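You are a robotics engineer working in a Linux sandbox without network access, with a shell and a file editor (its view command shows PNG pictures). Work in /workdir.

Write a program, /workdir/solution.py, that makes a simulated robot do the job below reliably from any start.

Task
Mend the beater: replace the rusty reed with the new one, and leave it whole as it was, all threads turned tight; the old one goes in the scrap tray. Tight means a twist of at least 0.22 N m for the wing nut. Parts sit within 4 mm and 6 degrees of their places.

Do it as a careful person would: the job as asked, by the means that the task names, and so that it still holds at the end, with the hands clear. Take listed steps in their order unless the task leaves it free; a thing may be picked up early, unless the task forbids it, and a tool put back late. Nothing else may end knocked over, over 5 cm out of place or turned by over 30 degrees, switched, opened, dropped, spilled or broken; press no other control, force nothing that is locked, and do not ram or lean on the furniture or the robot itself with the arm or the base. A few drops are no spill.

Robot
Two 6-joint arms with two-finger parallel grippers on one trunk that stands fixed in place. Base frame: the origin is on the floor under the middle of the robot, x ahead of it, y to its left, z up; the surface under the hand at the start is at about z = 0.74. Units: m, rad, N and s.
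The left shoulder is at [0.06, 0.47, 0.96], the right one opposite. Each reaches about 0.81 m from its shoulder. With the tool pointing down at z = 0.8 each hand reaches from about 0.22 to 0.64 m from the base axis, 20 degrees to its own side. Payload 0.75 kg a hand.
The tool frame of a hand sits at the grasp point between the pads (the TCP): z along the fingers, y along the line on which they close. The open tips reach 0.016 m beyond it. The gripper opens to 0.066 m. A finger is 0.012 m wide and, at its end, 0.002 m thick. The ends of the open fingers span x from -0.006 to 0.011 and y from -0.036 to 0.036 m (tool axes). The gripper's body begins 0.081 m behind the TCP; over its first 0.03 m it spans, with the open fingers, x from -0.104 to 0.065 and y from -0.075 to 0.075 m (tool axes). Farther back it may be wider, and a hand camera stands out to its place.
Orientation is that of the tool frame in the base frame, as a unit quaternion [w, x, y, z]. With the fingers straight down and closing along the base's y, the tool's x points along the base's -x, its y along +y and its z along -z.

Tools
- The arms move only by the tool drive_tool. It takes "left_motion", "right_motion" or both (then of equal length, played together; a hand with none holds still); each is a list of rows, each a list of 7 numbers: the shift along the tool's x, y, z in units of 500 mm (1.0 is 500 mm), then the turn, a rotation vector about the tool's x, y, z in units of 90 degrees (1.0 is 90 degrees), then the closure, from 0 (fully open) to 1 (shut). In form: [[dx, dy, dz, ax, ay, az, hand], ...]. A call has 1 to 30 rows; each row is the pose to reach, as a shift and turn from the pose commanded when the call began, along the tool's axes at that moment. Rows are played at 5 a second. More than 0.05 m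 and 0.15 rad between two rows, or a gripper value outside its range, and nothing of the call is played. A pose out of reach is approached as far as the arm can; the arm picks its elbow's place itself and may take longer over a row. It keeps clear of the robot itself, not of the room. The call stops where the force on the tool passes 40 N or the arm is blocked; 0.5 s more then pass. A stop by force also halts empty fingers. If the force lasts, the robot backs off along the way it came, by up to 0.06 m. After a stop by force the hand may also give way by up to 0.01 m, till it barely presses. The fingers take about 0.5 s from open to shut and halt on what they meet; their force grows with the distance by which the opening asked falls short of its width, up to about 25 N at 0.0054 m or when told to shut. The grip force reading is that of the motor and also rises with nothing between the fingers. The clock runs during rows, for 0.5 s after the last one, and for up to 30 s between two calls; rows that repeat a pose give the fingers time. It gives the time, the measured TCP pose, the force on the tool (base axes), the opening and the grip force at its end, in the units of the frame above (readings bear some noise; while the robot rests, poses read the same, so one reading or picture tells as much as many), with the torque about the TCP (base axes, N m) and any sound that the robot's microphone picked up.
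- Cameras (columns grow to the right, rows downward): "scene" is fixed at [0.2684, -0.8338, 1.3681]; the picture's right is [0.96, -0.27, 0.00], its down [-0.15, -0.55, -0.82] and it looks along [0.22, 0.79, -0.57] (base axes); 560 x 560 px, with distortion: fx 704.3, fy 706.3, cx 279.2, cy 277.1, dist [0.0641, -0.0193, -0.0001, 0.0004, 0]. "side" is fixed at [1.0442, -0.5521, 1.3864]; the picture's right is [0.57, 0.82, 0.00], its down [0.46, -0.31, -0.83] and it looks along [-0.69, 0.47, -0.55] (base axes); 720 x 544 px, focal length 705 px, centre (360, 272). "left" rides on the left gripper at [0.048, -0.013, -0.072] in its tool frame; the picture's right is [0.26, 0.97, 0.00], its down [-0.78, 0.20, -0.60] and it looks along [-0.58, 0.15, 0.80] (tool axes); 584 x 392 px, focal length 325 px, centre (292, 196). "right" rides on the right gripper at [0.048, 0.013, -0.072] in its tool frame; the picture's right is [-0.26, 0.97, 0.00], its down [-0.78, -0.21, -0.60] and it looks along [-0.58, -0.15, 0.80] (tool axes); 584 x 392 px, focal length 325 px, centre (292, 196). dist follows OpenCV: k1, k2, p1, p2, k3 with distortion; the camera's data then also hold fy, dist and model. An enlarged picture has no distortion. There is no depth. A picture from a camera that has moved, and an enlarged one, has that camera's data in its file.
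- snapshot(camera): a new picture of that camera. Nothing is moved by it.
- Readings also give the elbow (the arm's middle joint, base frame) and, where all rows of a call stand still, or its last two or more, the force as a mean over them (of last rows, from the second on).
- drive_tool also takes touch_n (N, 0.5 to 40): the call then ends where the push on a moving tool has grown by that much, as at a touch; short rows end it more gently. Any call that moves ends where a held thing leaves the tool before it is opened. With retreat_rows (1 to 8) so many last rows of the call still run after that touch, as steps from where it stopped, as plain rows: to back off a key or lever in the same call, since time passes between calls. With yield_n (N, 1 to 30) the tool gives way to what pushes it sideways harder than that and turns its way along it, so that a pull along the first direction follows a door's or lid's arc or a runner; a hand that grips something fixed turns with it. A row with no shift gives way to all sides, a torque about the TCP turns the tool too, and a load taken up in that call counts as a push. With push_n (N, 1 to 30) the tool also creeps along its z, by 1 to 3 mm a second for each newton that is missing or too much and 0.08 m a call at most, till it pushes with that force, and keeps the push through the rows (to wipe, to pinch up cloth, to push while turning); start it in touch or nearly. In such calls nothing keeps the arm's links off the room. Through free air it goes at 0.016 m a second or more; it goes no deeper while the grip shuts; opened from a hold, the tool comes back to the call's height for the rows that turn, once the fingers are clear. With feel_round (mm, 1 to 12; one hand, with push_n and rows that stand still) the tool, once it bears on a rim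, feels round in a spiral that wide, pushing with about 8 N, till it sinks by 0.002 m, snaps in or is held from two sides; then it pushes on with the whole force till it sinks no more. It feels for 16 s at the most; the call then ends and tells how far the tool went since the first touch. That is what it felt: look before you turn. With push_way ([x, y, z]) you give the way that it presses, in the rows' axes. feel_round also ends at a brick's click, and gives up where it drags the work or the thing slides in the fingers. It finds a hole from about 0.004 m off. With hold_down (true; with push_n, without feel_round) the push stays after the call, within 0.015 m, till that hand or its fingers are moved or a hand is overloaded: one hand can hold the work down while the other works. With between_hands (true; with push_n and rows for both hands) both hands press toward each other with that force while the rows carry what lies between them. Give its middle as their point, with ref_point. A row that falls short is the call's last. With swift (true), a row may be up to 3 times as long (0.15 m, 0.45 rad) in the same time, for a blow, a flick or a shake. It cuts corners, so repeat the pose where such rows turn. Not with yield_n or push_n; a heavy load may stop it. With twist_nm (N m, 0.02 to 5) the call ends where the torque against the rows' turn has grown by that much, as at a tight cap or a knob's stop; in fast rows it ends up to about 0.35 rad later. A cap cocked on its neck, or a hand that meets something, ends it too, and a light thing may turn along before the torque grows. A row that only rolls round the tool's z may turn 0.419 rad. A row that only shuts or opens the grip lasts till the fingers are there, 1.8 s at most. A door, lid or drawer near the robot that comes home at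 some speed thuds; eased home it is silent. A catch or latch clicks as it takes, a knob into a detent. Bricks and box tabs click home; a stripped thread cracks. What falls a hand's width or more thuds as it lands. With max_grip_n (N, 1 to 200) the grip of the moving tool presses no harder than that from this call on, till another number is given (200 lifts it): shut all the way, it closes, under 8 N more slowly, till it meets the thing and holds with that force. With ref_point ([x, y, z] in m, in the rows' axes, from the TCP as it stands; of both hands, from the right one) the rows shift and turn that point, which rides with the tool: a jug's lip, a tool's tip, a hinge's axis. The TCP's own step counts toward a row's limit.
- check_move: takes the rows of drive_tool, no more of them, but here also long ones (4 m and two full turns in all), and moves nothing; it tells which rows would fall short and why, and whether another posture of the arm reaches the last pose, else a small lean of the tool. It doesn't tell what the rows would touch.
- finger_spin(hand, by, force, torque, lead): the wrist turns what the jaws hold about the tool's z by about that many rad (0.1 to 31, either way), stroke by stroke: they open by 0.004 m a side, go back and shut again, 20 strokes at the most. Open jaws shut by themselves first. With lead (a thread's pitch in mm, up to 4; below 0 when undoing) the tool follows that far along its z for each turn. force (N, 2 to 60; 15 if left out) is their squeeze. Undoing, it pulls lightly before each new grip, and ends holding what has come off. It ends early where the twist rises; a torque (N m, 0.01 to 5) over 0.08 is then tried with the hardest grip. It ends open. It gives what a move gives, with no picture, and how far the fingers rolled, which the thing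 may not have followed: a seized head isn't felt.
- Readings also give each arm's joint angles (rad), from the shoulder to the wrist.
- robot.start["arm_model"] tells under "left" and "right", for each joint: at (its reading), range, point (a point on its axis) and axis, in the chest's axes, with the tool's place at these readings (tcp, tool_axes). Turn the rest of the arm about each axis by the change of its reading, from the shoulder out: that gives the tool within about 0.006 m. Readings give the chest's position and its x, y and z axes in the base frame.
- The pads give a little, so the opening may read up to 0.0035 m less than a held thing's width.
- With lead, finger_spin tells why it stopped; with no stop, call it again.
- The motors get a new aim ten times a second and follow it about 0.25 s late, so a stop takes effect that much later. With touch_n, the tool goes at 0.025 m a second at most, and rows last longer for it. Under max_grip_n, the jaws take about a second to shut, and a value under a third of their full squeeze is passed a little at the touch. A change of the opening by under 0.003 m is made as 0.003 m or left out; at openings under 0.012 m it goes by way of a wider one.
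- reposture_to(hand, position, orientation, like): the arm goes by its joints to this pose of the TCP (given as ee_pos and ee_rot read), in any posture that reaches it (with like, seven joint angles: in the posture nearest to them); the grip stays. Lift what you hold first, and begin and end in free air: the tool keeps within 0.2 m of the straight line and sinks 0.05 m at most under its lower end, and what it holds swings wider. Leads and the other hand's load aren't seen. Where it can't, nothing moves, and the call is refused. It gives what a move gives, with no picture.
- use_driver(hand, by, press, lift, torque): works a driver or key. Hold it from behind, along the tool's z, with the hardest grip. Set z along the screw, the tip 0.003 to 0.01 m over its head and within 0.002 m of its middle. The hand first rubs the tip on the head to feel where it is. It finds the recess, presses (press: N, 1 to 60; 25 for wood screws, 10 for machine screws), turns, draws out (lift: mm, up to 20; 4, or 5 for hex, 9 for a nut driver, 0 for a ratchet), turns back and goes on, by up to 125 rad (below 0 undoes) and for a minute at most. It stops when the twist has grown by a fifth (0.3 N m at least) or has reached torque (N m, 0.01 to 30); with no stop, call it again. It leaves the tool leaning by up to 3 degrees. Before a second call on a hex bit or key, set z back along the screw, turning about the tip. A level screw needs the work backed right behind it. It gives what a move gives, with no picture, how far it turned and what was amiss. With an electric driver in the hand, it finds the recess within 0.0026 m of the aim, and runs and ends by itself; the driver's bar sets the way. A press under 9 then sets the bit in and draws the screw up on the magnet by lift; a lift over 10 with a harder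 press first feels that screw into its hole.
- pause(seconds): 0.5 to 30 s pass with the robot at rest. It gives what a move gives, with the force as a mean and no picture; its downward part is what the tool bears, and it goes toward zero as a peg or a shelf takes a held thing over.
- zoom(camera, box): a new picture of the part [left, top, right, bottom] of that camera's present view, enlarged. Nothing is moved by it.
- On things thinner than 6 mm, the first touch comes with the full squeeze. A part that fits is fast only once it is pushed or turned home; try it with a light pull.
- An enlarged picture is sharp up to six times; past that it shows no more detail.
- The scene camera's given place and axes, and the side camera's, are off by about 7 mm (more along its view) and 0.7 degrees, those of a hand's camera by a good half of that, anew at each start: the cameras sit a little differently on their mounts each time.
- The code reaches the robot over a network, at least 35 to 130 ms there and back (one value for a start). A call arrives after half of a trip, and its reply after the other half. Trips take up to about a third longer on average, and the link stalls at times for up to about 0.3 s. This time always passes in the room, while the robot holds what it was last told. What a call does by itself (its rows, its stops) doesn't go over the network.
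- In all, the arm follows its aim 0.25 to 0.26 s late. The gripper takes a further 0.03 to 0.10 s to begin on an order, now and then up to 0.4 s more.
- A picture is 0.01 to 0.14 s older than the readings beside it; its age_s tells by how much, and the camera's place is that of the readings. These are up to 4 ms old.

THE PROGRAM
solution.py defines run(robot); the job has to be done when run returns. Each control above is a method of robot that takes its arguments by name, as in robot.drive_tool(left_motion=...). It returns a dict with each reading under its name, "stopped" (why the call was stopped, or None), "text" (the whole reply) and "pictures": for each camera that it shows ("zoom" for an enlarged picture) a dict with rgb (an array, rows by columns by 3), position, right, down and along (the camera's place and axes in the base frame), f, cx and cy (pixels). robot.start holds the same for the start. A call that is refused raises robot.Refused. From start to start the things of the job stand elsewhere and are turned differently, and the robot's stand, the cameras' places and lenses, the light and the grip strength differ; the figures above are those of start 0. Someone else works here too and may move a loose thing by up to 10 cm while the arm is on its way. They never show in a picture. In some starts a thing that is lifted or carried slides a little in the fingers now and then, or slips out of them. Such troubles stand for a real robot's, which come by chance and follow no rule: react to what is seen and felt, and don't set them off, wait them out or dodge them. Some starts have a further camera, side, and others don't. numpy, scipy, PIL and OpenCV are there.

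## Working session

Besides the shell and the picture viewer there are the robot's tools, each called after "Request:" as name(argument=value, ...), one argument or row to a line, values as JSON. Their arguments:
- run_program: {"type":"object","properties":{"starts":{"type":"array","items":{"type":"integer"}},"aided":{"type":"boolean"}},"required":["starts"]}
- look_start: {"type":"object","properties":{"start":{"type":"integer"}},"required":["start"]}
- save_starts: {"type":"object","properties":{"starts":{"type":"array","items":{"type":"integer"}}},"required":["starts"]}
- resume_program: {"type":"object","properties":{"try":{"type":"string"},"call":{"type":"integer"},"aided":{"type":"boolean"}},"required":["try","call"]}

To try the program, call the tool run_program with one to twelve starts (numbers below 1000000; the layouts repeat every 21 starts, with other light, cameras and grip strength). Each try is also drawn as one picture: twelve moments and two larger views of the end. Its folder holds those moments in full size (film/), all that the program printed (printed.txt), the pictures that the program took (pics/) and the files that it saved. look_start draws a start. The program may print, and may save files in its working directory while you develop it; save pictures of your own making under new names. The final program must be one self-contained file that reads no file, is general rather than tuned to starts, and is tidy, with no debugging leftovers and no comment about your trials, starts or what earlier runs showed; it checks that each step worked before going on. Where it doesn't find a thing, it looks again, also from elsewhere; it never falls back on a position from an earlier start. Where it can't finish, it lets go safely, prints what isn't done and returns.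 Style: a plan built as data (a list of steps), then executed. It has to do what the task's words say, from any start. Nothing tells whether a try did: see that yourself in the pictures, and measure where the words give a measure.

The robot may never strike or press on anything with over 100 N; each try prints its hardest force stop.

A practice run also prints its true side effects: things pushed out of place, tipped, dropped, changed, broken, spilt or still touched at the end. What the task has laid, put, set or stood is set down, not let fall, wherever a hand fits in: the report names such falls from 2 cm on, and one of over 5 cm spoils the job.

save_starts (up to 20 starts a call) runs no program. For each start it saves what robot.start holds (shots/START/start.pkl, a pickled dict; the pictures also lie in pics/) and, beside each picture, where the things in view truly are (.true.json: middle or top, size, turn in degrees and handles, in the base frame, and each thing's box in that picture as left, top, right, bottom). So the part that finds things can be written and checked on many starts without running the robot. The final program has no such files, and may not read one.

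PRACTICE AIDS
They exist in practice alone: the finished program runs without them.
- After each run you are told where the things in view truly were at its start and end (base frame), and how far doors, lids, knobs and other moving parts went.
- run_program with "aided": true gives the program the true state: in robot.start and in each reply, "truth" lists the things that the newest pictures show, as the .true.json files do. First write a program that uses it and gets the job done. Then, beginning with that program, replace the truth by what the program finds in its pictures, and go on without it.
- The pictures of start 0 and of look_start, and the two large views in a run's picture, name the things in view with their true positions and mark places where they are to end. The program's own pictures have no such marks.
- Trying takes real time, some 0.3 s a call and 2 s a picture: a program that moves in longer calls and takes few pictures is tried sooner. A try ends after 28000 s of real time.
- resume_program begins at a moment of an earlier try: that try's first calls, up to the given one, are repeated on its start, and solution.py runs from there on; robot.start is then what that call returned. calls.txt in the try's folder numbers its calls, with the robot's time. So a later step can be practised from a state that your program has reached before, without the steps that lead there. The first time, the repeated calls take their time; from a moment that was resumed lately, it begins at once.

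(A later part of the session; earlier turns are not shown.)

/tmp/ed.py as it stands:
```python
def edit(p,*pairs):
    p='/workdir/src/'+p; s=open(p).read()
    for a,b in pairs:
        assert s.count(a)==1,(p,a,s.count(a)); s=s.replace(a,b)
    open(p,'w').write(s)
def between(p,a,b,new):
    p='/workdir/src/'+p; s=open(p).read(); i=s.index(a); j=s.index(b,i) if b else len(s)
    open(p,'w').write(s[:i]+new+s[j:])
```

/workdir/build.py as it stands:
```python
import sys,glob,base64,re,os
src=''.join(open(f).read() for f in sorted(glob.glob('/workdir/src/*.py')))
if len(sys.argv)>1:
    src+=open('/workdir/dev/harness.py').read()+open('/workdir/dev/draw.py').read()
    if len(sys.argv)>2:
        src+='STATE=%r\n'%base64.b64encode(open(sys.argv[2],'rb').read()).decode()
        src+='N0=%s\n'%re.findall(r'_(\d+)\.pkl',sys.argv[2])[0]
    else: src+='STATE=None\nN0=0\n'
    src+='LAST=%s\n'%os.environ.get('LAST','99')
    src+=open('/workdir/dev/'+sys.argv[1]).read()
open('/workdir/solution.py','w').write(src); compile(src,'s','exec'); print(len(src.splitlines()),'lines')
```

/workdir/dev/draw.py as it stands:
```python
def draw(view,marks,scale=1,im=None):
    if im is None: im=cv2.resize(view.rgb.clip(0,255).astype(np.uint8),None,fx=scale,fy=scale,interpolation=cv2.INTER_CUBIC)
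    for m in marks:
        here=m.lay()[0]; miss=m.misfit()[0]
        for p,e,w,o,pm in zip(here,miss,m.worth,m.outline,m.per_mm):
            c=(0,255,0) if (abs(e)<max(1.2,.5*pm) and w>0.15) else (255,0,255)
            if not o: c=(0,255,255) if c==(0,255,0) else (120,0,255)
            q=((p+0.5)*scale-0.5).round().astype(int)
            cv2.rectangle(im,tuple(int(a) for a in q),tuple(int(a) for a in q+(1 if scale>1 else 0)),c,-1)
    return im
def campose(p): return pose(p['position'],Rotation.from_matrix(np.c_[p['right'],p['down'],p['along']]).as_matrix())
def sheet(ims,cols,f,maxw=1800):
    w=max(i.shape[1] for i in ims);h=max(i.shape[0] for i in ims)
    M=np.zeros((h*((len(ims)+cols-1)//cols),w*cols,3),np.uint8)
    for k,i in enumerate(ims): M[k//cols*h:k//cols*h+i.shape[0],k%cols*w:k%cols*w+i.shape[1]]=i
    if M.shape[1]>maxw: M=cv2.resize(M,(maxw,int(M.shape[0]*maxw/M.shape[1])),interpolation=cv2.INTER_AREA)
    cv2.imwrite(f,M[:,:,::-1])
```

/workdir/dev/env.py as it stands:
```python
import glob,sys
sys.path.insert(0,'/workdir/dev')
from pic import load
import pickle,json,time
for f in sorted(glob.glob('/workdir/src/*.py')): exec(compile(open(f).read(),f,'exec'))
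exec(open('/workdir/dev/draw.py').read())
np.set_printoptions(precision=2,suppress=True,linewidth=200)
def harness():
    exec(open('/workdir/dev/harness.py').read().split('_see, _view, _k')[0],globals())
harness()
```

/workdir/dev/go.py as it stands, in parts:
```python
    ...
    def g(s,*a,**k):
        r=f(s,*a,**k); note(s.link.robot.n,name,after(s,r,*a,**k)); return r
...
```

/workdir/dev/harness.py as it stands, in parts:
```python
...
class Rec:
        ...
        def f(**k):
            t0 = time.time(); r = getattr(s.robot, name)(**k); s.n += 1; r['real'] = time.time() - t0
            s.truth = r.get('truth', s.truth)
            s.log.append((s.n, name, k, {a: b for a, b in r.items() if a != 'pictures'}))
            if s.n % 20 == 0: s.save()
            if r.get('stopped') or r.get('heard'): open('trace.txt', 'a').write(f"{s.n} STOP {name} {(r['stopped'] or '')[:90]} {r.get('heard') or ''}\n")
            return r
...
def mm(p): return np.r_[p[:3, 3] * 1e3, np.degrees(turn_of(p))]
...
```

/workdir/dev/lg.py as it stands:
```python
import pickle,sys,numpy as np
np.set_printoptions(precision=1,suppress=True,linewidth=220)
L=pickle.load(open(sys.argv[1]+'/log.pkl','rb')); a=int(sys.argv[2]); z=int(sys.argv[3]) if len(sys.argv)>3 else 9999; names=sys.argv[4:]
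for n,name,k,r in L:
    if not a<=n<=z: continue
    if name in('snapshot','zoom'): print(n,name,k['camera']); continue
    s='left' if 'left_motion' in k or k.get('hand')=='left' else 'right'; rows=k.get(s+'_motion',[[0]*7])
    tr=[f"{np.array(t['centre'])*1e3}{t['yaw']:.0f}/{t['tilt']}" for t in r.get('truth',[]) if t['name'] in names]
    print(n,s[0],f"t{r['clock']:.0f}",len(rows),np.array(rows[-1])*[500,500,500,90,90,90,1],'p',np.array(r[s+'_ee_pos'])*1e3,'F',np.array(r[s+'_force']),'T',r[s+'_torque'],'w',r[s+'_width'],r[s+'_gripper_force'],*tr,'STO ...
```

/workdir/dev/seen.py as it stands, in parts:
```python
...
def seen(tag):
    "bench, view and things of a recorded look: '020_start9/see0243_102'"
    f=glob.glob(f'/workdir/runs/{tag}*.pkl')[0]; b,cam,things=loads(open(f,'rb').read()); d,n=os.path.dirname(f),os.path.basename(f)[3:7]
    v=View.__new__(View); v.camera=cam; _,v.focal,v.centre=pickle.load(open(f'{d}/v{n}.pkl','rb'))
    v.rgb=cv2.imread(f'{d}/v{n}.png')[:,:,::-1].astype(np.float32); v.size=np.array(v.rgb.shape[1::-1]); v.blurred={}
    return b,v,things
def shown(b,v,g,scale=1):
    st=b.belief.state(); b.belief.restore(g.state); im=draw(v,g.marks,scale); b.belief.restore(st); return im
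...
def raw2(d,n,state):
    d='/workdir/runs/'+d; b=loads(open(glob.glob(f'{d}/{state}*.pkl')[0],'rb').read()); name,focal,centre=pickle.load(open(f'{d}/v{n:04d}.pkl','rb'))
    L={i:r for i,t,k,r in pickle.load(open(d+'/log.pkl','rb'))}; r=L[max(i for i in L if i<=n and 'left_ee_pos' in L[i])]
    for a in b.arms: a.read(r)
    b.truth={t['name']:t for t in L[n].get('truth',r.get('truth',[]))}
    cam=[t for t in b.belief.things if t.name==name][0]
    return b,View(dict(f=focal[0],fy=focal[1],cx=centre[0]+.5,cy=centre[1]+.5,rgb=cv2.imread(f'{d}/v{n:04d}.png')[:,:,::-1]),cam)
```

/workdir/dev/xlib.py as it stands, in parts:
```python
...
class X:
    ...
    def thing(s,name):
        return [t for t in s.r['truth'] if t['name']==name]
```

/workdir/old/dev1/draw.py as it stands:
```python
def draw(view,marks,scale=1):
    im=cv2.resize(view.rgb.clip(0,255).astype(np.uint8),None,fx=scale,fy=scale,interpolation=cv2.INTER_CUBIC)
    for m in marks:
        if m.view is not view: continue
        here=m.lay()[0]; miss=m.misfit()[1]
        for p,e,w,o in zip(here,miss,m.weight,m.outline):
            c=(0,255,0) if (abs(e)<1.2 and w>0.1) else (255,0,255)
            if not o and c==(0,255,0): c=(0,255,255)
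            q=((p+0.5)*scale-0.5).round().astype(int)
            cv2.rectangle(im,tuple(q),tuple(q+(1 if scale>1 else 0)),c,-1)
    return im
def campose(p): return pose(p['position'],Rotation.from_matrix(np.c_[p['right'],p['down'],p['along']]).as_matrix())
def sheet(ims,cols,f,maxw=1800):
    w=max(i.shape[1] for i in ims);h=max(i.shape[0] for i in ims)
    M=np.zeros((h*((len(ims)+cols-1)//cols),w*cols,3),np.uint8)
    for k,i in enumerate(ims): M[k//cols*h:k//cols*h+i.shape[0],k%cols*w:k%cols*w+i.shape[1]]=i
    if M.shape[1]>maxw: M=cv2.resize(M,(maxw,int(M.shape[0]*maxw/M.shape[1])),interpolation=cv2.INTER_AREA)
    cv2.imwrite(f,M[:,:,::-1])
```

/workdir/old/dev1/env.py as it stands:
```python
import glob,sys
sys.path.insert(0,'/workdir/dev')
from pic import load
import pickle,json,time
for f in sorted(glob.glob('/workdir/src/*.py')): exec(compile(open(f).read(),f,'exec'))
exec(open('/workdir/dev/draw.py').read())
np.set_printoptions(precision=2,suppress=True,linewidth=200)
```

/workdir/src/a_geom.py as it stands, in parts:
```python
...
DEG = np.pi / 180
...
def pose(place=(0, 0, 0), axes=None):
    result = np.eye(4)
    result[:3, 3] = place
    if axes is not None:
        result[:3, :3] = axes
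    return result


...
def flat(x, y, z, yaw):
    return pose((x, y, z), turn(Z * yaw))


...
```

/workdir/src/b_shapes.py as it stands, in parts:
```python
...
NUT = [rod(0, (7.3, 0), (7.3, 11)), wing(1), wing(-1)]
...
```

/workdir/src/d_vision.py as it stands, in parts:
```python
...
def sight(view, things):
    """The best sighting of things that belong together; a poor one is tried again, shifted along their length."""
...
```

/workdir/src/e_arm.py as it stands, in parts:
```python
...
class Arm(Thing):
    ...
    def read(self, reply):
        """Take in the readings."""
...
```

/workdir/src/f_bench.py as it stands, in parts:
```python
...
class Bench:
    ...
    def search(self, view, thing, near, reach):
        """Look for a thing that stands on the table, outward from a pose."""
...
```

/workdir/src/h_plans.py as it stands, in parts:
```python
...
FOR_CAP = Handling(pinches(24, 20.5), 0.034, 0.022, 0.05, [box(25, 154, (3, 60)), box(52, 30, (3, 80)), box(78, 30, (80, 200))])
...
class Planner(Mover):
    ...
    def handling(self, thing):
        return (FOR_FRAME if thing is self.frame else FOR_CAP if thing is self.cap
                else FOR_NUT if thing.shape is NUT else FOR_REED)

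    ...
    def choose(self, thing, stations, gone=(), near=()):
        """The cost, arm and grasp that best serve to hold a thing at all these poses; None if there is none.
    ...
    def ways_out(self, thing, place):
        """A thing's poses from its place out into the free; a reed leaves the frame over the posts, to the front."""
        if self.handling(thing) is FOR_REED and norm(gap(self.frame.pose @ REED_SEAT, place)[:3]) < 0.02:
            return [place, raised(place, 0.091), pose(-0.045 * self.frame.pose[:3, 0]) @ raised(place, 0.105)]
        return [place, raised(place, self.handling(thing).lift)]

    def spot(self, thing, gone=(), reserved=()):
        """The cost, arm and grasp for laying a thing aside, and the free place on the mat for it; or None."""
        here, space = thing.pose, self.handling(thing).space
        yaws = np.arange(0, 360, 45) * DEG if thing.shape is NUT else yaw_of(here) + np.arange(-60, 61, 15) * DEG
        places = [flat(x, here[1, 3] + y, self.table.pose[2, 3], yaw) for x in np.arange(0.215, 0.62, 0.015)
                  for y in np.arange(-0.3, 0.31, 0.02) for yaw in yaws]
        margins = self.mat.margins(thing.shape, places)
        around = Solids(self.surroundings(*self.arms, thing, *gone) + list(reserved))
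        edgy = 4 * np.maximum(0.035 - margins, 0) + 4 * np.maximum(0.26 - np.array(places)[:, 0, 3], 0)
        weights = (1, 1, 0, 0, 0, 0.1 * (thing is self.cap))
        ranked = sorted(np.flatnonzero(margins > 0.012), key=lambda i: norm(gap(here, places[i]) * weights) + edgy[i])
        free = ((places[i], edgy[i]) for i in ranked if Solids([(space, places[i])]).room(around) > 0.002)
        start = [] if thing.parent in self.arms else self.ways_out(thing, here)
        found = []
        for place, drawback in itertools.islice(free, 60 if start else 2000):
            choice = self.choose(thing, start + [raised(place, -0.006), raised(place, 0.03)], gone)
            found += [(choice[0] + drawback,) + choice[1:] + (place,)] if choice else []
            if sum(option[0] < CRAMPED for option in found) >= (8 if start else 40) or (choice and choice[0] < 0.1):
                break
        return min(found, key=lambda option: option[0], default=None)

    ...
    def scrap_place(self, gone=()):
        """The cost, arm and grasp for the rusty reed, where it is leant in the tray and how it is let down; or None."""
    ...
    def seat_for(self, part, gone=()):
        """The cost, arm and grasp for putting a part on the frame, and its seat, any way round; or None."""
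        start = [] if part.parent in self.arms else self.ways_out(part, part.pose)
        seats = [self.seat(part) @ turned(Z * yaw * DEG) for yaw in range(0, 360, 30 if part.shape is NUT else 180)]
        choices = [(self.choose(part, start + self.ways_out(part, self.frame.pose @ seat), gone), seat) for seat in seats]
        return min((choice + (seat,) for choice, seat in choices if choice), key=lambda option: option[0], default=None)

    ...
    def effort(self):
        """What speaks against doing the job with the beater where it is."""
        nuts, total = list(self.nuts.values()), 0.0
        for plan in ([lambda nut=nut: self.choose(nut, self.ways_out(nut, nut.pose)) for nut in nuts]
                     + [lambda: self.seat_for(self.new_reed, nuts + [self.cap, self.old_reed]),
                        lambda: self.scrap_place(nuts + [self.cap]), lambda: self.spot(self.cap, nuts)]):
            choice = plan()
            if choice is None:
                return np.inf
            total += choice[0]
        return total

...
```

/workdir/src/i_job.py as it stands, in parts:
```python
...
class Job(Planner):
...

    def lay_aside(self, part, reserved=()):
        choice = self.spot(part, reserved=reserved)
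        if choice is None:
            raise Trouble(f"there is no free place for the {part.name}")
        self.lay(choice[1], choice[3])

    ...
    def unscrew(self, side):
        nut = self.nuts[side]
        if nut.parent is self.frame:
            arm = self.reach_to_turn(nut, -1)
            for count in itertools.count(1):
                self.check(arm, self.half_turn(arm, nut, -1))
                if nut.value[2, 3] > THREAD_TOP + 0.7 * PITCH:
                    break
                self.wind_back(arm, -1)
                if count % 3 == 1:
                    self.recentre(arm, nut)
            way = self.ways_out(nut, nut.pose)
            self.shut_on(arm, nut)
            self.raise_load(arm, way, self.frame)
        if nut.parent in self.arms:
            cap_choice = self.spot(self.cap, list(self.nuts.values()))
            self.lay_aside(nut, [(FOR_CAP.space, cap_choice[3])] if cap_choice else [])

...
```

```bash
cd /workdir; export OMP_NUM_THREADS=1 OPENBLAS_NUM_THREADS=1; python - <<'E'
exec(open('/tmp/ed.py').read())
edit('h_plans.py',("def spot(self, thing, gone=(), reserved=()):","def spot(self, thing, gone=()):"),
("""        here, space = thing.pose, self.handling(thing).space
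""","""        here, space, reserved = thing.pose, self.handling(thing).space, []
        if thing.shape is NUT and self.cap.parent is self.old_reed.parent is self.frame:
            for_cap = self.spot(self.cap, [nut for nut in self.nuts.values() if nut.parent is not self.table])
            reserved = [(FOR_CAP.space, for_cap[3])] if for_cap else []
"""),("+ list(reserved))","+ reserved)"),
("""        for plan in ([lambda nut=nut: self.choose(nut, self.ways_out(nut, nut.pose)) for nut in nuts]
                     + [lambda: self.seat_for(self.new_reed, nuts + [self.cap, self.old_reed]),
                        lambda: self.scrap_place(nuts + [self.cap]), lambda: self.spot(self.cap, nuts)]):
""","""        for plan in (lambda: self.seat_for(self.new_reed, nuts + [self.cap, self.old_reed]),
                     lambda: self.scrap_place(nuts + [self.cap]), lambda: self.spot(self.cap, nuts),
                     lambda: self.spot(nuts[0]), lambda: self.spot(nuts[1])):
"""))
edit('i_job.py',("""    def lay_aside(self, part, reserved=()):
        choice = self.spot(part, reserved=reserved)""","""    def lay_aside(self, part):
        choice = self.spot(part)"""),
("""            cap_choice = self.spot(self.cap, list(self.nuts.values()))
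            self.lay_aside(nut, [(FOR_CAP.space, cap_choice[3])] if cap_choice else [])""","""            self.lay_aside(nut)"""))
E
(python dev/t5.py 0 1 2 3 4 5 6 7 8 9 10 > /tmp/a.txt 2>&1 & python dev/t5.py 11 12 13 14 15 16 17 18 19 20 > /tmp/b.txt 2>&1; wait); cat /tmp/a.txt /tmp/b.txt | cut -c1-220
```

```text
0 [734, 737] ['0.0', '0.0', '0.0', '0.0'] pics 129 [350. -95. -10.] 0.38 l lean-24 off0 18s
1 [728, 731] ['0.0', '0.1', '0.0', '0.0'] pics 130 [360. -45.  -0.] 0.07 l lean-18 off0 27s
2 [743, 746] ['0.0', '0.1', '0.1', '0.0'] pics 133 [ 360. -105.   20.] 0.22 l lean-24 off13 24s
3 [734, 737] ['0.1', '0.0', '0.1', '0.0'] pics 134 [360.  45.   0.] 0.00 l lean-0 off0 22s
4 [745, 748] ['0.0', '0.0', '0.0', '0.1'] pics 130 [360. -40.  -0.] 0.10 l lean-18 off0 16s
5 [751, 754] ['0.0', '0.0', '0.1', '0.0'] pics 134 [360.  15.   0.] 0.01 l lean-6 off0 18s
6 [682, 688] ['0.2', '0.0', '0.0', '0.0'] pics 126 [410.  45.   0.] 0.01 l lean-6 off0 5s
7 [758, 764] ['0.1', '0.0', '0.0', '0.0'] pics 134 [360.  30.  -0.] 0.00 l lean-0 off0 14s
8 [737, 740] ['0.1', '0.0', '0.2', '0.0'] pics 134 [360.  30.   0.] 0.00 l lean-0 off0 23s
9 [721, 724] ['0.0', '0.1', '0.0', '0.1'] pics 133 [ 360. -125.   20.] 0.47 l lean-30 off13 68s
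10 [741, 744] ['0.0', '0.1', '0.0', '0.0'] pics 130 [350. -90. -10.] 0.42 l lean-24 off0 30s
11 [725, 728] ['0.0', '0.0', '0.0', '0.0'] pics 130 [360. -10.  -0.] 0.09 l lean-6 off0 24s
12 [745, 748] ['0.0', '0.0', '0.0', '0.0'] pics 128 [360.  30. -20.] 0.00 l lean-0 off0 38s
13 [758, 761] ['0.0', '0.1', '0.0', '0.0'] pics 129 [350. -90.  20.] 0.23 l lean-24 off0 20s
14 [756, 759] ['0.0', '0.1', '0.1', '0.0'] pics 133 [ 360. -125.   10.] 0.52 l lean-30 off13 25s
15 [736, 739] ['0.0', '0.0', '0.1', '0.0'] pics 134 [360.  15.   0.] 0.01 l lean-6 off0 16s
16 [753, 756] ['0.0', '0.0', '0.0', '0.0'] pics 130 [360. -55.  -0.] 0.13 l lean-18 off0 16s
17 [737, 740] ['0.0', '0.0', '0.0', '0.0'] pics 130 [390. -45.  -0.] 0.22 l lean-24 off0 39s
18 [743, 747] ['0.0', '0.0', '0.1', '0.0'] pics 134 [360.  10.  -0.] 0.01 l lean-6 off0 30s
19 [753, 755] ['0.0', '0.0', '0.0', '0.1'] pics 130 [380. -10.  -0.] 0.05 l lean-12 off0 14s
20 [749, 751] ['0.0', '0.0', '0.0', '0.0'] pics 130 [360. -25.  -0.] 0.04 l lean-12 off0 13s
```

```bash
cd /workdir; python build.py go.py
```

```text
2078 lines
```

Request:
run_program(
  starts=[100,101,102,104,105,108,110,113,115,116,117,118],
  aided=true,
)

```text
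start 100: the program ran to its end; ended at 919 s after 247 calls; force stops 0; side effects: rd beater was pushed out of place; picture: runs/022_start100/film.png
truly, at the start (base frame, m): new reed middle [0.426, -0.271, 0.795], turned -4.0 degrees; reed cap middle [0.46, -0.055, 0.863], turned -90.0 degrees; wing nut middle [0.46, 0.074, 0.885], turned -90.0 degrees; wing nut middle [0.46, -0.184, 0.885], turned -90.0 degrees; rusty reed middle [0.46, -0.055, 0.815], turned -90.0 degrees; scrap top [0.42, 0.21, 0.744], turned -75.0 degrees; scrap tray middle [0.42, 0.21, 0.752], turned -75.0 degrees; loom beater middle [0.46, -0.055, 0.813], turned -90.0 degrees; reed block middle [0.426, -0.271, 0.754], turned -94.0 degrees; wick pin middle [0.541, 0.391, 0.811], turned -90.0 degrees; star knob middle [0.44, 0.38, 0.75], turned -90.0 degrees; wick pin middle [0.541, 0.439, 0.811], turned -90.0 degrees; beater leaflet middle [0.713, -0.042, 0.873], turned -88.0 degrees
truly, at the end (base frame, m): new reed middle [0.426, -0.271, 0.795], turned -4.0 degrees; reed cap middle [0.353, -0.055, 0.887], turned -89.0 degrees; wing nut middle [0.26, 0.133, 0.75], turned 89.0 degrees; wing nut middle [0.515, -0.165, 0.75], turned 90.0 degrees; rusty reed middle [0.354, -0.056, 0.815], turned -90.0 degrees; scrap top [0.42, 0.21, 0.744], turned -75.0 degrees; loom beater middle [0.354, -0.055, 0.813], turned -90.0 degrees; reed block middle [0.426, -0.271, 0.754], turned -94.0 degrees; scrap tray middle [0.42, 0.21, 0.752], turned -75.0 degrees; wick pin middle [0.541, 0.391, 0.811], turned -90.0 degrees; wick pin middle [0.541, 0.439, 0.811], turned -90.0 degrees; wick bar middle [0.32, 0.485, 0.746], turned -90.0 degrees; beater leaflet middle [0.713, -0.042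, 0.873], turned -88.0 degrees; star knob middle [0.44, 0.38, 0.75], turned -90.0 degrees; star knob middle [0.44, 0.45, 0.75], turned -90.0 degrees; pin block middle [0.54, 0.415, 0.762], turned -90.0 degrees
Trying to take off the cap: the right arm was stopped: stopped in row 10 (right hand): the held thing left the tool; the commanded pose is now the measured one.
Trying to take off the cap: the beater is not where it was.
Trying to take off the cap: the beater is not where it was.
Trying to take off the cap: the beater is not where it was.
Trying to take off the cap: the beater is not where it was.
FAILED 6

start 101: the program ran to its end; ended at 295 s after 68 calls; force stops 0; side effects: none; picture: runs/022_start101/film.png
truly, at the start (base frame, m): new reed middle [0.405, -0.33, 0.795], turned -13.0 degrees; reed cap middle [0.46, -0.105, 0.863], turned -90.0 degrees; wing nut middle [0.46, 0.024, 0.885], turned -90.0 degrees; wing nut middle [0.46, -0.234, 0.885], turned -90.0 degrees; rusty reed middle [0.46, -0.105, 0.815], turned -90.0 degrees; scrap top [0.498, 0.184, 0.744], turned -90.0 degrees; loom beater middle [0.46, -0.105, 0.813], turned -90.0 degrees; scrap tray middle [0.498, 0.184, 0.752], turned -90.0 degrees; reed block middle [0.405, -0.33, 0.754], turned -103.0 degrees; wick pin middle [0.541, 0.341, 0.811], turned -90.0 degrees; star knob middle [0.44, 0.33, 0.75], turned -90.0 degrees; wick pin middle [0.541, 0.389, 0.811], turned -90.0 degrees; star knob middle [0.44, 0.4, 0.75], turned -90.0 degrees; pin block middle [0.54, 0.365, 0.762], turned -90.0 degrees; beater leaflet middle [0.7, -0.121, 0.873], turned -96.0 degrees
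truly, at the end (base frame, m): new reed middle [0.405, -0.33, 0.795], turned -13.0 degrees; reed cap middle [0.46, -0.105, 0.863], turned -90.0 degrees; wing nut middle [0.46, 0.024, 0.885], turned -90.0 degrees; wing nut middle [0.46, -0.234, 0.885], turned -90.0 degrees; rusty reed middle [0.46, -0.105, 0.815], turned -90.0 degrees; scrap top [0.498, 0.184, 0.744], turned -90.0 degrees; wick pin middle [0.541, 0.389, 0.811], turned -90.0 degrees; wick pin middle [0.541, 0.341, 0.811], turned -90.0 degrees; wick bar middle [0.32, 0.435, 0.746], turned -90.0 degrees; reed block middle [0.405, -0.33, 0.754], turned -103.0 degrees; star knob middle [0.44, 0.4, 0.75], turned -90.0 degrees; star knob middle [0.44, 0.33, 0.75], turned -90.0 degrees; pin block middle [0.54, 0.365, 0.762], turned -90.0 degrees; mould base middle [0.435, 0.575, 0.806], turned -90.0 degrees
Trying to find the scrap tray: the scrap tray is not where it seemed to be.
Trying to find the scrap tray: the scrap tray is not where it seemed to be.
Trying to find the scrap tray: the scrap tray is not where it seemed to be.
Trying to find the scrap tray: the scrap tray is not where it seemed to be.
Trying to find the scrap tray: the scrap tray is not where it seemed to be.
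FAILED 2

start 102: the program ran to its end; ended at 1133 s after 507 calls; force stops 0; side effects: none; picture: runs/022_start102/film.png
truly, at the start (base frame, m): new reed middle [0.367, -0.22, 0.795], turned 2.0 degrees; reed cap middle [0.41, -0.005, 0.863], turned -90.0 degrees; wing nut middle [0.41, 0.124, 0.885], turned -90.0 degrees; wing nut middle [0.41, -0.134, 0.885], turned -90.0 degrees; rusty reed middle [0.41, -0.005, 0.815], turned -90.0 degrees; scrap top [0.428, 0.286, 0.744], turned -89.0 degrees; loom beater middle [0.41, -0.005, 0.813], turned -90.0 degrees; reed block middle [0.367, -0.22, 0.754], turned -88.0 degrees; scrap tray middle [0.428, 0.286, 0.752], turned -89.0 degrees; wick pin middle [0.491, 0.441, 0.811], turned -90.0 degrees; star knob middle [0.39, 0.43, 0.75], turned -90.0 degrees; wick pin middle [0.491, 0.489, 0.811], turned -90.0 degrees; beater leaflet middle [0.644, -0.021, 0.873], turned -96.0 degrees; pin block middle [0.49, 0.465, 0.762], turned -90.0 degrees; star knob middle [0.39, 0.5, 0.75], turned -90.0 degrees
truly, at the end (base frame, m): new reed middle [0.412, -0.01, 0.815], turned 90.0 degrees; reed cap middle [0.412, -0.009, 0.863], turned 90.0 degrees; wing nut middle [0.412, 0.121, 0.885], turned -134.0 degrees; wing nut middle [0.412, -0.137, 0.885], turned -120.0 degrees; rusty reed middle [0.426, 0.282, 0.75], turned 1.0 degrees; scrap top [0.428, 0.286, 0.744], turned -89.0 degrees; wick pin middle [0.491, 0.441, 0.811], turned -90.0 degrees; wick pin middle [0.491, 0.489, 0.811], turned -90.0 degrees; star knob middle [0.39, 0.43, 0.75], turned -90.0 degrees; star knob middle [0.39, 0.5, 0.75], turned -90.0 degrees; wick bar middle [0.27, 0.535, 0.746], turned -90.0 degrees;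 scrap tray middle [0.428, 0.286, 0.752], turned -89.0 degrees; reed block middle [0.367, -0.22, 0.754], turned -88.0 degrees; pin block middle [0.49, 0.465, 0.762], turned -90.0 degrees
DONE

start 104: the program ran to its end; ended at 433 s after 189 calls; force stops 0; side effects: rd beater was pushed out of place; rd nut is still touched; picture: runs/022_start104/film.png
truly, at the start (base frame, m): new reed middle [0.416, -0.264, 0.795], turned 7.0 degrees; reed cap middle [0.46, -0.055, 0.863], turned -90.0 degrees; wing nut middle [0.46, 0.074, 0.885], turned -90.0 degrees; wing nut middle [0.46, -0.184, 0.885], turned -90.0 degrees; rusty reed middle [0.46, -0.055, 0.815], turned -90.0 degrees; scrap top [0.461, 0.206, 0.744], turned -95.0 degrees; loom beater middle [0.46, -0.055, 0.813], turned -90.0 degrees; scrap tray middle [0.461, 0.206, 0.752], turned -95.0 degrees; reed block middle [0.416, -0.264, 0.754], turned -83.0 degrees; wick pin middle [0.541, 0.391, 0.811], turned -90.0 degrees; star knob middle [0.44, 0.38, 0.75], turned -90.0 degrees; beater leaflet middle [0.723, 0.022, 0.873], turned -93.0 degrees; wick pin middle [0.541, 0.439, 0.811], turned -90.0 degrees
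truly, at the end (base frame, m): new reed middle [0.416, -0.264, 0.795], turned 7.0 degrees; reed cap middle [0.348, -0.02, 0.863], turned -88.0 degrees; wing nut middle [0.343, 0.109, 0.89], turned 3.0 degrees; wing nut middle [0.259, -0.214, 0.75], turned 89.0 degrees; rusty reed middle [0.348, -0.02, 0.815], turned -88.0 degrees; scrap top [0.461, 0.206, 0.744], turned -95.0 degrees; loom beater middle [0.348, -0.02, 0.813], turned -88.0 degrees; scrap tray middle [0.461, 0.206, 0.752], turned -95.0 degrees; star knob middle [0.44, 0.38, 0.75], turned -90.0 degrees; wick pin middle [0.541, 0.391, 0.811], turned -90.0 degrees; star knob middle [0.44, 0.45, 0.75], turned -90.0 degrees; wick pin middle [0.541, 0.439, 0.811], turned -90.0 degrees; pin block middle [0.54, 0.415, 0.762], turned -90.0 degrees; beater leaflet middle [0.723, 0.022, 0.873], turned -93.0 degrees; reed block middle [0.416, -0.264, 0.754], turned -83.0 degrees; wick bar middle [0.32, 0.485, 0.746], turned -90.0 degrees
Trying to take off the left nut: the fingers slipped off the left nut.
Trying to take off the left nut: the fingers slipped off the left nut.
Trying to take off the left nut: the fingers slipped off the left nut.
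Trying to take off the left nut: the fingers slipped off the left nut.
Trying to take off the left nut: the fingers slipped off the left nut.
FAILED 5

start 105: the program ran to its end; ended at 1285 s after 318 calls; force stops 0; side effects: rd beater was pushed out of place; rd new is still touched; picture: runs/022_start105/film.png
truly, at the start (base frame, m): new reed middle [0.488, -0.389, 0.795], turned -9.0 degrees; reed cap middle [0.51, -0.155, 0.863], turned -90.0 degrees; wing nut middle [0.51, -0.026, 0.885], turned -90.0 degrees; wing nut middle [0.51, -0.284, 0.885], turned -90.0 degrees; rusty reed middle [0.51, -0.155, 0.815], turned -90.0 degrees; scrap top [0.507, 0.128, 0.744], turned -93.0 degrees; scrap tray middle [0.507, 0.128, 0.752], turned -93.0 degrees; reed block middle [0.488, -0.389, 0.754], turned -99.0 degrees; loom beater middle [0.51, -0.155, 0.813], turned -90.0 degrees; star knob middle [0.49, 0.28, 0.75], turned -90.0 degrees; wick pin middle [0.591, 0.291, 0.811], turned -90.0 degrees; wick pin middle [0.591, 0.339, 0.811], turned -90.0 degrees; star knob middle [0.49, 0.35, 0.75], turned -90.0 degrees; wick bar middle [0.37, 0.385, 0.746], turned -90.0 degrees; pin block middle [0.59, 0.315, 0.762], turned -90.0 degrees
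truly, at the end (base frame, m): new reed middle [0.339, -0.08, 0.868], turned -71.0 degrees; reed cap middle [0.465, -0.106, 0.752], turned -87.0 degrees; wing nut middle [0.301, 0.153, 0.75], turned -46.0 degrees; wing nut middle [0.39, -0.293, 0.75], turned -47.0 degrees; rusty reed middle [0.506, 0.142, 0.75], turned -3.0 degrees; scrap top [0.507, 0.128, 0.744], turned -93.0 degrees; loom beater middle [0.334, -0.077, 0.813], turned -71.0 degrees; scrap tray middle [0.507, 0.128, 0.752], turned -93.0 degrees; reed block middle [0.488, -0.389, 0.754], turned -99.0 degrees; star knob middle [0.49, 0.28, 0.75], turned -90.0 degrees; beater leaflet middle [0.767, -0.078, 0.873], turned -89.0 degrees; wick pin middle [0.591, 0.291, 0.811], turned -90.0 degrees
Trying to find the beater: the beater is not to be found.
Trying to set the new reed in the frame: the new reed has caught on the frame.
Trying to set the new reed in the frame: no arm can take the new reed to the frame.
Trying to set the new reed in the frame: no arm can take the new reed to the frame.
Trying to set the new reed in the frame: no arm can take the new reed to the frame.
Trying to set the new reed in the frame: no arm can take the new reed to the frame.
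FAILED 8

start 108: the program ran to its end; ended at 1178 s after 506 calls; force stops 0; side effects: none; picture: runs/022_start108/film.png
truly, at the start (base frame, m): new reed middle [0.408, -0.177, 0.795], turned -18.0 degrees; reed cap middle [0.46, 0.045, 0.863], turned -90.0 degrees; wing nut middle [0.46, 0.174, 0.885], turned -90.0 degrees; wing nut middle [0.46, -0.084, 0.885], turned -90.0 degrees; rusty reed middle [0.46, 0.045, 0.815], turned -90.0 degrees; scrap top [0.472, 0.305, 0.744], turned -81.0 degrees; reed block middle [0.408, -0.177, 0.754], turned -108.0 degrees; loom beater middle [0.46, 0.045, 0.813], turned -90.0 degrees; scrap tray middle [0.472, 0.305, 0.752], turned -81.0 degrees
truly, at the end (base frame, m): new reed middle [0.458, 0.049, 0.815], turned -90.0 degrees; reed cap middle [0.459, 0.048, 0.863], turned -90.0 degrees; wing nut middle [0.457, 0.177, 0.885], turned -114.0 degrees; wing nut middle [0.459, -0.081, 0.885], turned -134.0 degrees; rusty reed middle [0.47, 0.318, 0.75], turned 9.0 degrees; scrap top [0.472, 0.305, 0.744], turned -81.0 degrees; wick pin middle [0.541, 0.491, 0.811], turned -90.0 degrees; wick pin middle [0.541, 0.539, 0.811], turned -90.0 degrees; star knob middle [0.44, 0.48, 0.75], turned -90.0 degrees; scrap tray middle [0.472, 0.305, 0.752], turned -81.0 degrees; wick bar middle [0.32, 0.585, 0.746], turned -90.0 degrees; star knob middle [0.44, 0.55, 0.75], turned -90.0 degrees; reed block middle [0.407, -0.178, 0.754], turned -108.0 degrees; pin block middle [0.54, 0.515, 0.762], turned -90.0 degrees
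DONE

start 110: the program ran to its end; ended at 311 s after 68 calls; force stops 0; side effects: none; picture: runs/022_start110/film.png
truly, at the start (base frame, m): new reed middle [0.373, -0.184, 0.795], turned -1.0 degrees; reed cap middle [0.46, 0.045, 0.863], turned -90.0 degrees; wing nut middle [0.46, 0.174, 0.885], turned -90.0 degrees; wing nut middle [0.46, -0.084, 0.885], turned -90.0 degrees; rusty reed middle [0.46, 0.045, 0.815], turned -90.0 degrees; scrap top [0.401, 0.304, 0.744], turned -91.0 degrees; reed block middle [0.373, -0.184, 0.754], turned -91.0 degrees; loom beater middle [0.46, 0.045, 0.813], turned -90.0 degrees; scrap tray middle [0.401, 0.304, 0.752], turned -91.0 degrees; beater leaflet middle [0.685, 0.095, 0.873], turned -97.0 degrees; wick pin middle [0.541, 0.491, 0.811], turned -90.0 degrees; star knob middle [0.44, 0.48, 0.75], turned -90.0 degrees
truly, at the end (base frame, m): new reed middle [0.373, -0.184, 0.795], turned -1.0 degrees; reed cap middle [0.46, 0.045, 0.863], turned -90.0 degrees; wing nut middle [0.46, 0.174, 0.885], turned -90.0 degrees; wing nut middle [0.46, -0.084, 0.885], turned -90.0 degrees; rusty reed middle [0.46, 0.045, 0.815], turned -90.0 degrees; scrap top [0.401, 0.304, 0.744], turned -91.0 degrees; wick pin middle [0.541, 0.491, 0.811], turned -90.0 degrees; scrap tray middle [0.401, 0.304, 0.752], turned -91.0 degrees; wick pin middle [0.541, 0.539, 0.811], turned -90.0 degrees; star knob middle [0.44, 0.48, 0.75], turned -90.0 degrees; wick bar middle [0.32, 0.585, 0.746], turned -90.0 degrees; reed block middle [0.373, -0.184, 0.754], turned -91.0 degrees; star knob middle [0.44, 0.55, 0.75], turned -90.0 degrees; pin block middle [0.54, 0.515, 0.762], turned -90.0 degrees
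Trying to find the scrap tray: the scrap tray is not where it seemed to be.
Trying to find the scrap tray: the scrap tray is not where it seemed to be.
Trying to find the scrap tray: the scrap tray is not where it seemed to be.
Trying to find the scrap tray: the scrap tray is not where it seemed to be.
Trying to find the scrap tray: the scrap tray is not where it seemed to be.
FAILED 2

start 113: the program ran to its end; ended at 305 s after 68 calls; force stops 0; side effects: none; picture: runs/022_start113/film.png
truly, at the start (base frame, m): new reed middle [0.432, -0.177, 0.795], turned -3.0 degrees; reed cap middle [0.46, 0.045, 0.863], turned -90.0 degrees; wing nut middle [0.46, 0.174, 0.885], turned -90.0 degrees; wing nut middle [0.46, -0.084, 0.885], turned -90.0 degrees; rusty reed middle [0.46, 0.045, 0.815], turned -90.0 degrees; scrap top [0.443, 0.319, 0.744], turned -70.0 degrees; loom beater middle [0.46, 0.045, 0.813], turned -90.0 degrees; reed block middle [0.432, -0.177, 0.754], turned -93.0 degrees; scrap tray middle [0.443, 0.319, 0.752], turned -70.0 degrees; wick pin middle [0.541, 0.491, 0.811], turned -90.0 degrees; star knob middle [0.44, 0.48, 0.75], turned -90.0 degrees; wick pin middle [0.541, 0.539, 0.811], turned -90.0 degrees; beater leaflet middle [0.737, 0.051, 0.873], turned -82.0 degrees
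truly, at the end (base frame, m): new reed middle [0.432, -0.177, 0.795], turned -3.0 degrees; reed cap middle [0.46, 0.045, 0.863], turned -90.0 degrees; wing nut middle [0.46, 0.174, 0.885], turned -90.0 degrees; wing nut middle [0.46, -0.084, 0.885], turned -90.0 degrees; rusty reed middle [0.46, 0.045, 0.815], turned -90.0 degrees; scrap top [0.443, 0.319, 0.744], turned -70.0 degrees; wick pin middle [0.541, 0.491, 0.811], turned -90.0 degrees; wick pin middle [0.541, 0.539, 0.811], turned -90.0 degrees; scrap tray middle [0.443, 0.319, 0.752], turned -70.0 degrees; star knob middle [0.44, 0.48, 0.75], turned -90.0 degrees; wick bar middle [0.32, 0.585, 0.746], turned -90.0 degrees; star knob middle [0.44, 0.55, 0.75], turned -90.0 degrees; reed block middle [0.432, -0.177, 0.754], turned -93.0 degrees; pin block middle [0.54, 0.515, 0.762], turned -90.0 degrees
Trying to find the scrap tray: the scrap tray is not where it seemed to be.
Trying to find the scrap tray: the scrap tray is not where it seemed to be.
Trying to find the scrap tray: the scrap tray is not where it seemed to be.
Trying to find the scrap tray: the scrap tray is not where it seemed to be.
Trying to find the scrap tray: the scrap tray is not where it seemed to be.
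FAILED 2

start 115: the program ran to its end; ended at 1242 s after 560 calls; force stops 0; side effects: none; picture: runs/022_start115/film.png
truly, at the start (base frame, m): new reed middle [0.387, -0.343, 0.795], turned -7.0 degrees; reed cap middle [0.46, -0.105, 0.863], turned -90.0 degrees; wing nut middle [0.46, 0.024, 0.885], turned -90.0 degrees; wing nut middle [0.46, -0.234, 0.885], turned -90.0 degrees; rusty reed middle [0.46, -0.105, 0.815], turned -90.0 degrees; scrap top [0.403, 0.139, 0.744], turned -97.0 degrees; scrap tray middle [0.403, 0.139, 0.752], turned -97.0 degrees; reed block middle [0.387, -0.343, 0.754], turned -97.0 degrees; loom beater middle [0.46, -0.105, 0.813], turned -90.0 degrees; wick pin middle [0.541, 0.341, 0.811], turned -90.0 degrees; star knob middle [0.44, 0.33, 0.75], turned -90.0 degrees; star knob middle [0.44, 0.4, 0.75], turned -90.0 degrees; pin block middle [0.54, 0.365, 0.762], turned -90.0 degrees; beater leaflet middle [0.736, -0.079, 0.873], turned -88.0 degrees
truly, at the end (base frame, m): new reed middle [0.462, -0.102, 0.815], turned 90.0 degrees; reed cap middle [0.462, -0.104, 0.863], turned -90.0 degrees; wing nut middle [0.462, 0.026, 0.885], turned -115.0 degrees; wing nut middle [0.462, -0.232, 0.885], turned -119.0 degrees; rusty reed middle [0.403, 0.126, 0.75], turned 173.0 degrees; scrap top [0.403, 0.139, 0.744], turned -97.0 degrees; wick pin middle [0.541, 0.341, 0.811], turned -90.0 degrees; wick bar middle [0.32, 0.435, 0.746], turned -90.0 degrees; reed block middle [0.387, -0.343, 0.754], turned -97.0 degrees; star knob middle [0.44, 0.4, 0.75], turned -90.0 degrees; star knob middle [0.44, 0.33, 0.75], turned -90.0 degrees; pin block middle [0.54, 0.365, 0.762], turned -90.0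 degrees; mould base middle [0.435, 0.575, 0.806], turned -90.0 degrees; scrap tray middle [0.403, 0.139, 0.752], turned -97.0 degrees
Trying to set the new reed in the frame: the new reed does not sit in its place.
Trying to set the new reed in the frame: the beater does not show.
DONE

start 116: the program ran to its end; ended at 295 s after 68 calls; force stops 0; side effects: none; picture: runs/022_start116/film.png
truly, at the start (base frame, m): new reed middle [0.44, -0.293, 0.795], turned -3.0 degrees; reed cap middle [0.46, -0.055, 0.863], turned -90.0 degrees; wing nut middle [0.46, 0.074, 0.885], turned -90.0 degrees; wing nut middle [0.46, -0.184, 0.885], turned -90.0 degrees; rusty reed middle [0.46, -0.055, 0.815], turned -90.0 degrees; scrap top [0.406, 0.228, 0.744], turned -104.0 degrees; loom beater middle [0.46, -0.055, 0.813], turned -90.0 degrees; reed block middle [0.44, -0.293, 0.754], turned -93.0 degrees; scrap tray middle [0.406, 0.228, 0.752], turned -104.0 degrees
truly, at the end (base frame, m): new reed middle [0.44, -0.293, 0.795], turned -3.0 degrees; reed cap middle [0.46, -0.055, 0.863], turned -90.0 degrees; wing nut middle [0.46, 0.074, 0.885], turned -90.0 degrees; wing nut middle [0.46, -0.184, 0.885], turned -90.0 degrees; rusty reed middle [0.46, -0.055, 0.815], turned -90.0 degrees; scrap top [0.406, 0.228, 0.744], turned -104.0 degrees; wick pin middle [0.541, 0.391, 0.811], turned -90.0 degrees; wick bar middle [0.32, 0.485, 0.746], turned -90.0 degrees; star knob middle [0.44, 0.38, 0.75], turned -90.0 degrees; star knob middle [0.44, 0.45, 0.75], turned -90.0 degrees; reed block middle [0.44, -0.293, 0.754], turned -93.0 degrees; scrap tray middle [0.406, 0.228, 0.752], turned -104.0 degrees; pin block middle [0.54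, 0.415, 0.762], turned -90.0 degrees
Trying to find the scrap tray: the scrap tray is not where it seemed to be.
Trying to find the scrap tray: the scrap tray is not where it seemed to be.
Trying to find the scrap tray: the scrap tray is not where it seemed to be.
Trying to find the scrap tray: the scrap tray is not where it seemed to be.
Trying to find the scrap tray: the scrap tray is not where it seemed to be.
FAILED 2

start 117: the program ran to its end; ended at 1006 s after 441 calls; force stops 0; side effects: rd beater was pushed out of place; picture: runs/022_start117/film.png
truly, at the start (base frame, m): new reed middle [0.441, -0.158, 0.795], turned -5.0 degrees; reed cap middle [0.46, 0.045, 0.863], turned -90.0 degrees; wing nut middle [0.46, 0.174, 0.885], turned -90.0 degrees; wing nut middle [0.46, -0.084, 0.885], turned -90.0 degrees; rusty reed middle [0.46, 0.045, 0.815], turned -90.0 degrees; scrap top [0.484, 0.319, 0.744], turned -88.0 degrees; reed block middle [0.441, -0.158, 0.754], turned -95.0 degrees; loom beater middle [0.46, 0.045, 0.813], turned -90.0 degrees; scrap tray middle [0.484, 0.319, 0.752], turned -88.0 degrees; beater leaflet middle [0.699, 0.01, 0.873], turned -92.0 degrees; wick pin middle [0.541, 0.491, 0.811], turned -90.0 degrees; star knob middle [0.44, 0.48, 0.75], turned -90.0 degrees
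truly, at the end (base frame, m): new reed middle [0.351, 0.039, 0.815], turned -92.0 degrees; reed cap middle [0.35, 0.039, 0.863], turned -92.0 degrees; wing nut middle [0.227, 0.173, 0.75], turned -9.0 degrees; wing nut middle [0.346, -0.091, 0.885], turned 58.0 degrees; rusty reed middle [0.482, 0.306, 0.75], turned 2.0 degrees; scrap top [0.484, 0.319, 0.744], turned -88.0 degrees; loom beater middle [0.35, 0.038, 0.813], turned -92.0 degrees; scrap tray middle [0.484, 0.319, 0.752], turned -88.0 degrees; star knob middle [0.44, 0.48, 0.75], turned -90.0 degrees; wick pin middle [0.541, 0.491, 0.811], turned -90.0 degrees; star knob middle [0.44, 0.55, 0.75], turned -90.0 degrees; wick pin middle [0.541, 0.539, 0.811], turned -90.0 degrees; wick bar middle [0.32, 0.585, 0.746], turned -90.0 degrees; pin block middle [0.54, 0.515, 0.762], turned -90.0 degrees; reed block middle [0.441, -0.158, 0.754], turned -95.0 degrees
Trying to screw the right nut on tight: the right nut is not where it was.
Trying to screw the left nut on tight: the left nut has been moved.
Trying to screw the left nut on tight: no arm can take the left nut to the frame.
Trying to screw the left nut on tight: no arm can take the left nut to the frame.
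Trying to screw the left nut on tight: no arm can take the left nut to the frame.
Trying to screw the left nut on tight: no arm can take the left nut to the frame.
FAILED 11

start 118: the program ran to its end; ended at 1107 s after 480 calls; force stops 0; side effects: rd beater was pushed out of place; picture: runs/022_start118/film.png
truly, at the start (base frame, m): new reed middle [0.466, -0.317, 0.795], turned -11.0 degrees; reed cap middle [0.46, -0.105, 0.863], turned -90.0 degrees; wing nut middle [0.46, 0.024, 0.885], turned -90.0 degrees; wing nut middle [0.46, -0.234, 0.885], turned -90.0 degrees; rusty reed middle [0.46, -0.105, 0.815], turned -90.0 degrees; scrap top [0.471, 0.173, 0.744], turned -66.0 degrees; reed block middle [0.466, -0.317, 0.754], turned -101.0 degrees; loom beater middle [0.46, -0.105, 0.813], turned -90.0 degrees; scrap tray middle [0.471, 0.173, 0.752], turned -66.0 degrees; wick pin middle [0.541, 0.341, 0.811], turned -90.0 degrees; star knob middle [0.44, 0.33, 0.75], turned -90.0 degrees; beater leaflet middle [0.71, -0.169, 0.873], turned -93.0 degrees; wick pin middle [0.541, 0.389, 0.811], turned -90.0 degrees; star knob middle [0.44, 0.4, 0.75], turned -90.0 degrees; pin block middle [0.54, 0.365, 0.762], turned -90.0 degrees
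truly, at the end (base frame, m): new reed middle [0.338, -0.057, 0.815], turned -70.0 degrees; reed cap middle [0.338, -0.057, 0.863], turned -70.0 degrees; wing nut middle [0.295, 0.063, 0.885], turned -98.0 degrees; wing nut middle [0.381, -0.18, 0.885], turned -37.0 degrees; rusty reed middle [0.464, 0.185, 0.75], turned 24.0 degrees; scrap top [0.471, 0.174, 0.744], turned -66.0 degrees; loom beater middle [0.338, -0.058, 0.813], turned -70.0 degrees; scrap tray middle [0.471, 0.174, 0.752], turned -66.0 degrees; star knob middle [0.44, 0.33, 0.75], turned -90.0 degrees; wick pin middle [0.541, 0.341, 0.811], turned -90.0 degrees; reed block middle [0.465, -0.317, 0.754], turned -101.0 degrees; star knob middle [0.44, 0.4, 0.75], turned -90.0 degrees; wick pin middle [0.541, 0.389, 0.811], turned -90.0 degrees; wick bar middle [0.32, 0.435, 0.746], turned -90.0 degrees; pin block middle [0.54, 0.365, 0.762], turned -90.0 degrees
Trying to put the beater back in its place: there is no free way for the beater.
Trying to put the beater back in its place: there is no free way for the beater.
Trying to put the beater back in its place: there is no free way for the beater.
Trying to put the beater back in its place: there is no free way for the beater.
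Trying to put the beater back in its place: there is no free way for the beater.
FAILED 12
```

```bash
cd /workdir; export OMP_NUM_THREADS=1 OPENBLAS_NUM_THREADS=1; grep -v -E 'stroke' runs/022_start100/trace.txt | tail -12 | cut -c1-200; python dev/lg.py runs/022_start100 185 200 'reed cap' | cut -c1-200; for s in 101 110 113 116; do grep tray runs/022_start$s/sees.txt | head -2 | cut -c1-160; done; python - <<'E'
exec(open('/workdir/dev/seen.py').read())
ims=[]
for s in (101,110,113,116):
    d=f'022_start{s}'; n=sorted(int(f[-8:-4]) for f in glob.glob(f'runs/{d}/v*.png')); st=int(glob.glob(f'runs/{d}/state2_*')[0].split('_')[-1][:-4]); n=[k for k in n if k>st][0]
    b,v=raw2(d,n,'state2'); ok=b.search(v,b.tray,b.frame.pose@flat(0,.27,0,90*DEG),.3); g=sight(v,[b.tray]); print(s,n,v.camera.name,ok,mm(b.tray.pose),g.count,g.share); ims.append(shown(b,v,g,1.2))
sheet(ims,2,'/tmp/m.png')
E
```

```text
161 shut_on left left nut w0.0389
163 see_load True w0.0389 [  -0.99    0.19   20.8  -179.93    2.18    0.42]
165 see_load True w0.0389 [  -0.94    0.13   20.52 -179.78    2.08    0.05]
[6] take off the cap call 170 t 392
178 shut_on right cap w0.0336
179 STOP drive_tool stopped in row 10 (right hand): the held thing left the tool; the commanded pose is now th 
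179 TROUBLE ('the right arm was stopped: stopped in row 10 (right hand): the held thing left the tool; the commanded pose is now the measured one',) carry_out>remove_cap>lift_out>raise_load>check
191 TROUBLE ('the beater is not where it was',) carry_out>remove_cap>lift_out>reach_for>confirm
209 TROUBLE ('the beater is not where it was',) carry_out>remove_cap>lift_out>reach_for>confirm
228 TROUBLE ('the beater is not where it was',) carry_out>remove_cap>lift_out>reach_for>confirm
247 TROUBLE ('the beater is not where it was',) carry_out>remove_cap>lift_out>reach_for>confirm
end 247 919.1
185 r t431 20 [ -11.6 -146.4   59.7  -26.1   21.5  -59.8    0.3] p [ 322.  -216.2  997.7] F [-4.  -3.6 -3. ] T [0.08, -0.25, -0.04] w 0.047 0.2 [353. -55. 887.]-89/6  
186 zoom right
187 r t438 6 [-152.3  -43.    82.8   -0.9   -8.     0.5    0.3] p [359.9 -51.  948. ] F [-5.7 -6.6 -0.5] T [-0.24, 0.12, 0.07] w 0.047 0.2 [353. -55. 887.]-89/6  
188 snapshot right
189 l t444 12 [-202.2 -266.9  104.8    1.6   -6.2   -0.2    0.2] p [ 227.7   50.2 1019.8] F [-2.1  6.7 -1.5] T [0.16, 0.13, -0.01] w 0.056 0.2 [353. -55. 887.]-89/6  
190 snapshot left
191 l t450 13 [ 190.5  264.7 -130.5   -1.7    6.6    0.1    0.2] p [ 301.5  380.5 1100.2] F [ 6.2 -2.2  1.6] T [-0.02, -0.29, 0.02] w 0.056 0.0 [353. -55. 887.]-89/6  
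192 l t452 3 [0.  0.  0.  0.  0.  0.  0.2] p [ 301.4  380.6 1100.1] F [ 4.6 -1.8  1.9] T [0.0, -0.27, 0.04] w 0.056 0.1 [353. -55. 887.]-89/6  
193 zoom scene
194 r t478 14 [ 258.    73.2 -261.4   12.2   13.5   39.1    0.2] p [ 301.3 -382.3 1105.4] F [6.3 1.9 3.4] T [0.11, -0.21, 0.05] w 0.056 0.1 [353. -55. 887.]-89/6  
195 zoom scene
196 r t504 12 [-178.2  239.7  132.8    0.4    2.2   19.2    0.2] p [237.5 -88.2 983.3] F [-2.6 -7.3 -1.6] T [-0.22, 0.14, -0.03] w 0.056 0.1 [353. -55. 887.]-89/6  
197 snapshot right
198 l t525 10 [-181.5 -241.5  174.8    3.8   -8.8   10.1    0.2] p [243.9  78.4 945.2] F [-2.6  5.3 -0.1] T [0.24, 0.12, 0.03] w 0.056 0.0 [353. -55. 887.]-89/6  
199 snapshot left
200 r t551 23 [-145.4  -22.    -7.3   -8.5   21.1   71.2    0.2] p [ 371.   -25.6 1011.7] F [1.4 3.6 4. ] T [-0.15, 0.14, 0.09] w 0.056 0.0 [353. -55. 887.]-89/6  
101 31 scene camera True [ 637.28 -156.25  739.21    0.      0.    174.3 ] 41 0.7220216606498195
110 31 scene camera True [613.39  34.88 739.2    0.     0.   173.16] 67 0.7843960399413028
113 31 scene camera True [703.55 119.39 738.65   0.     0.     8.04] 50 0.8534543415909877
116 31 scene camera True [ 686.23  -80.9   739.39   -0.     -0.   -171.63] 65 0.7792071540779568
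```

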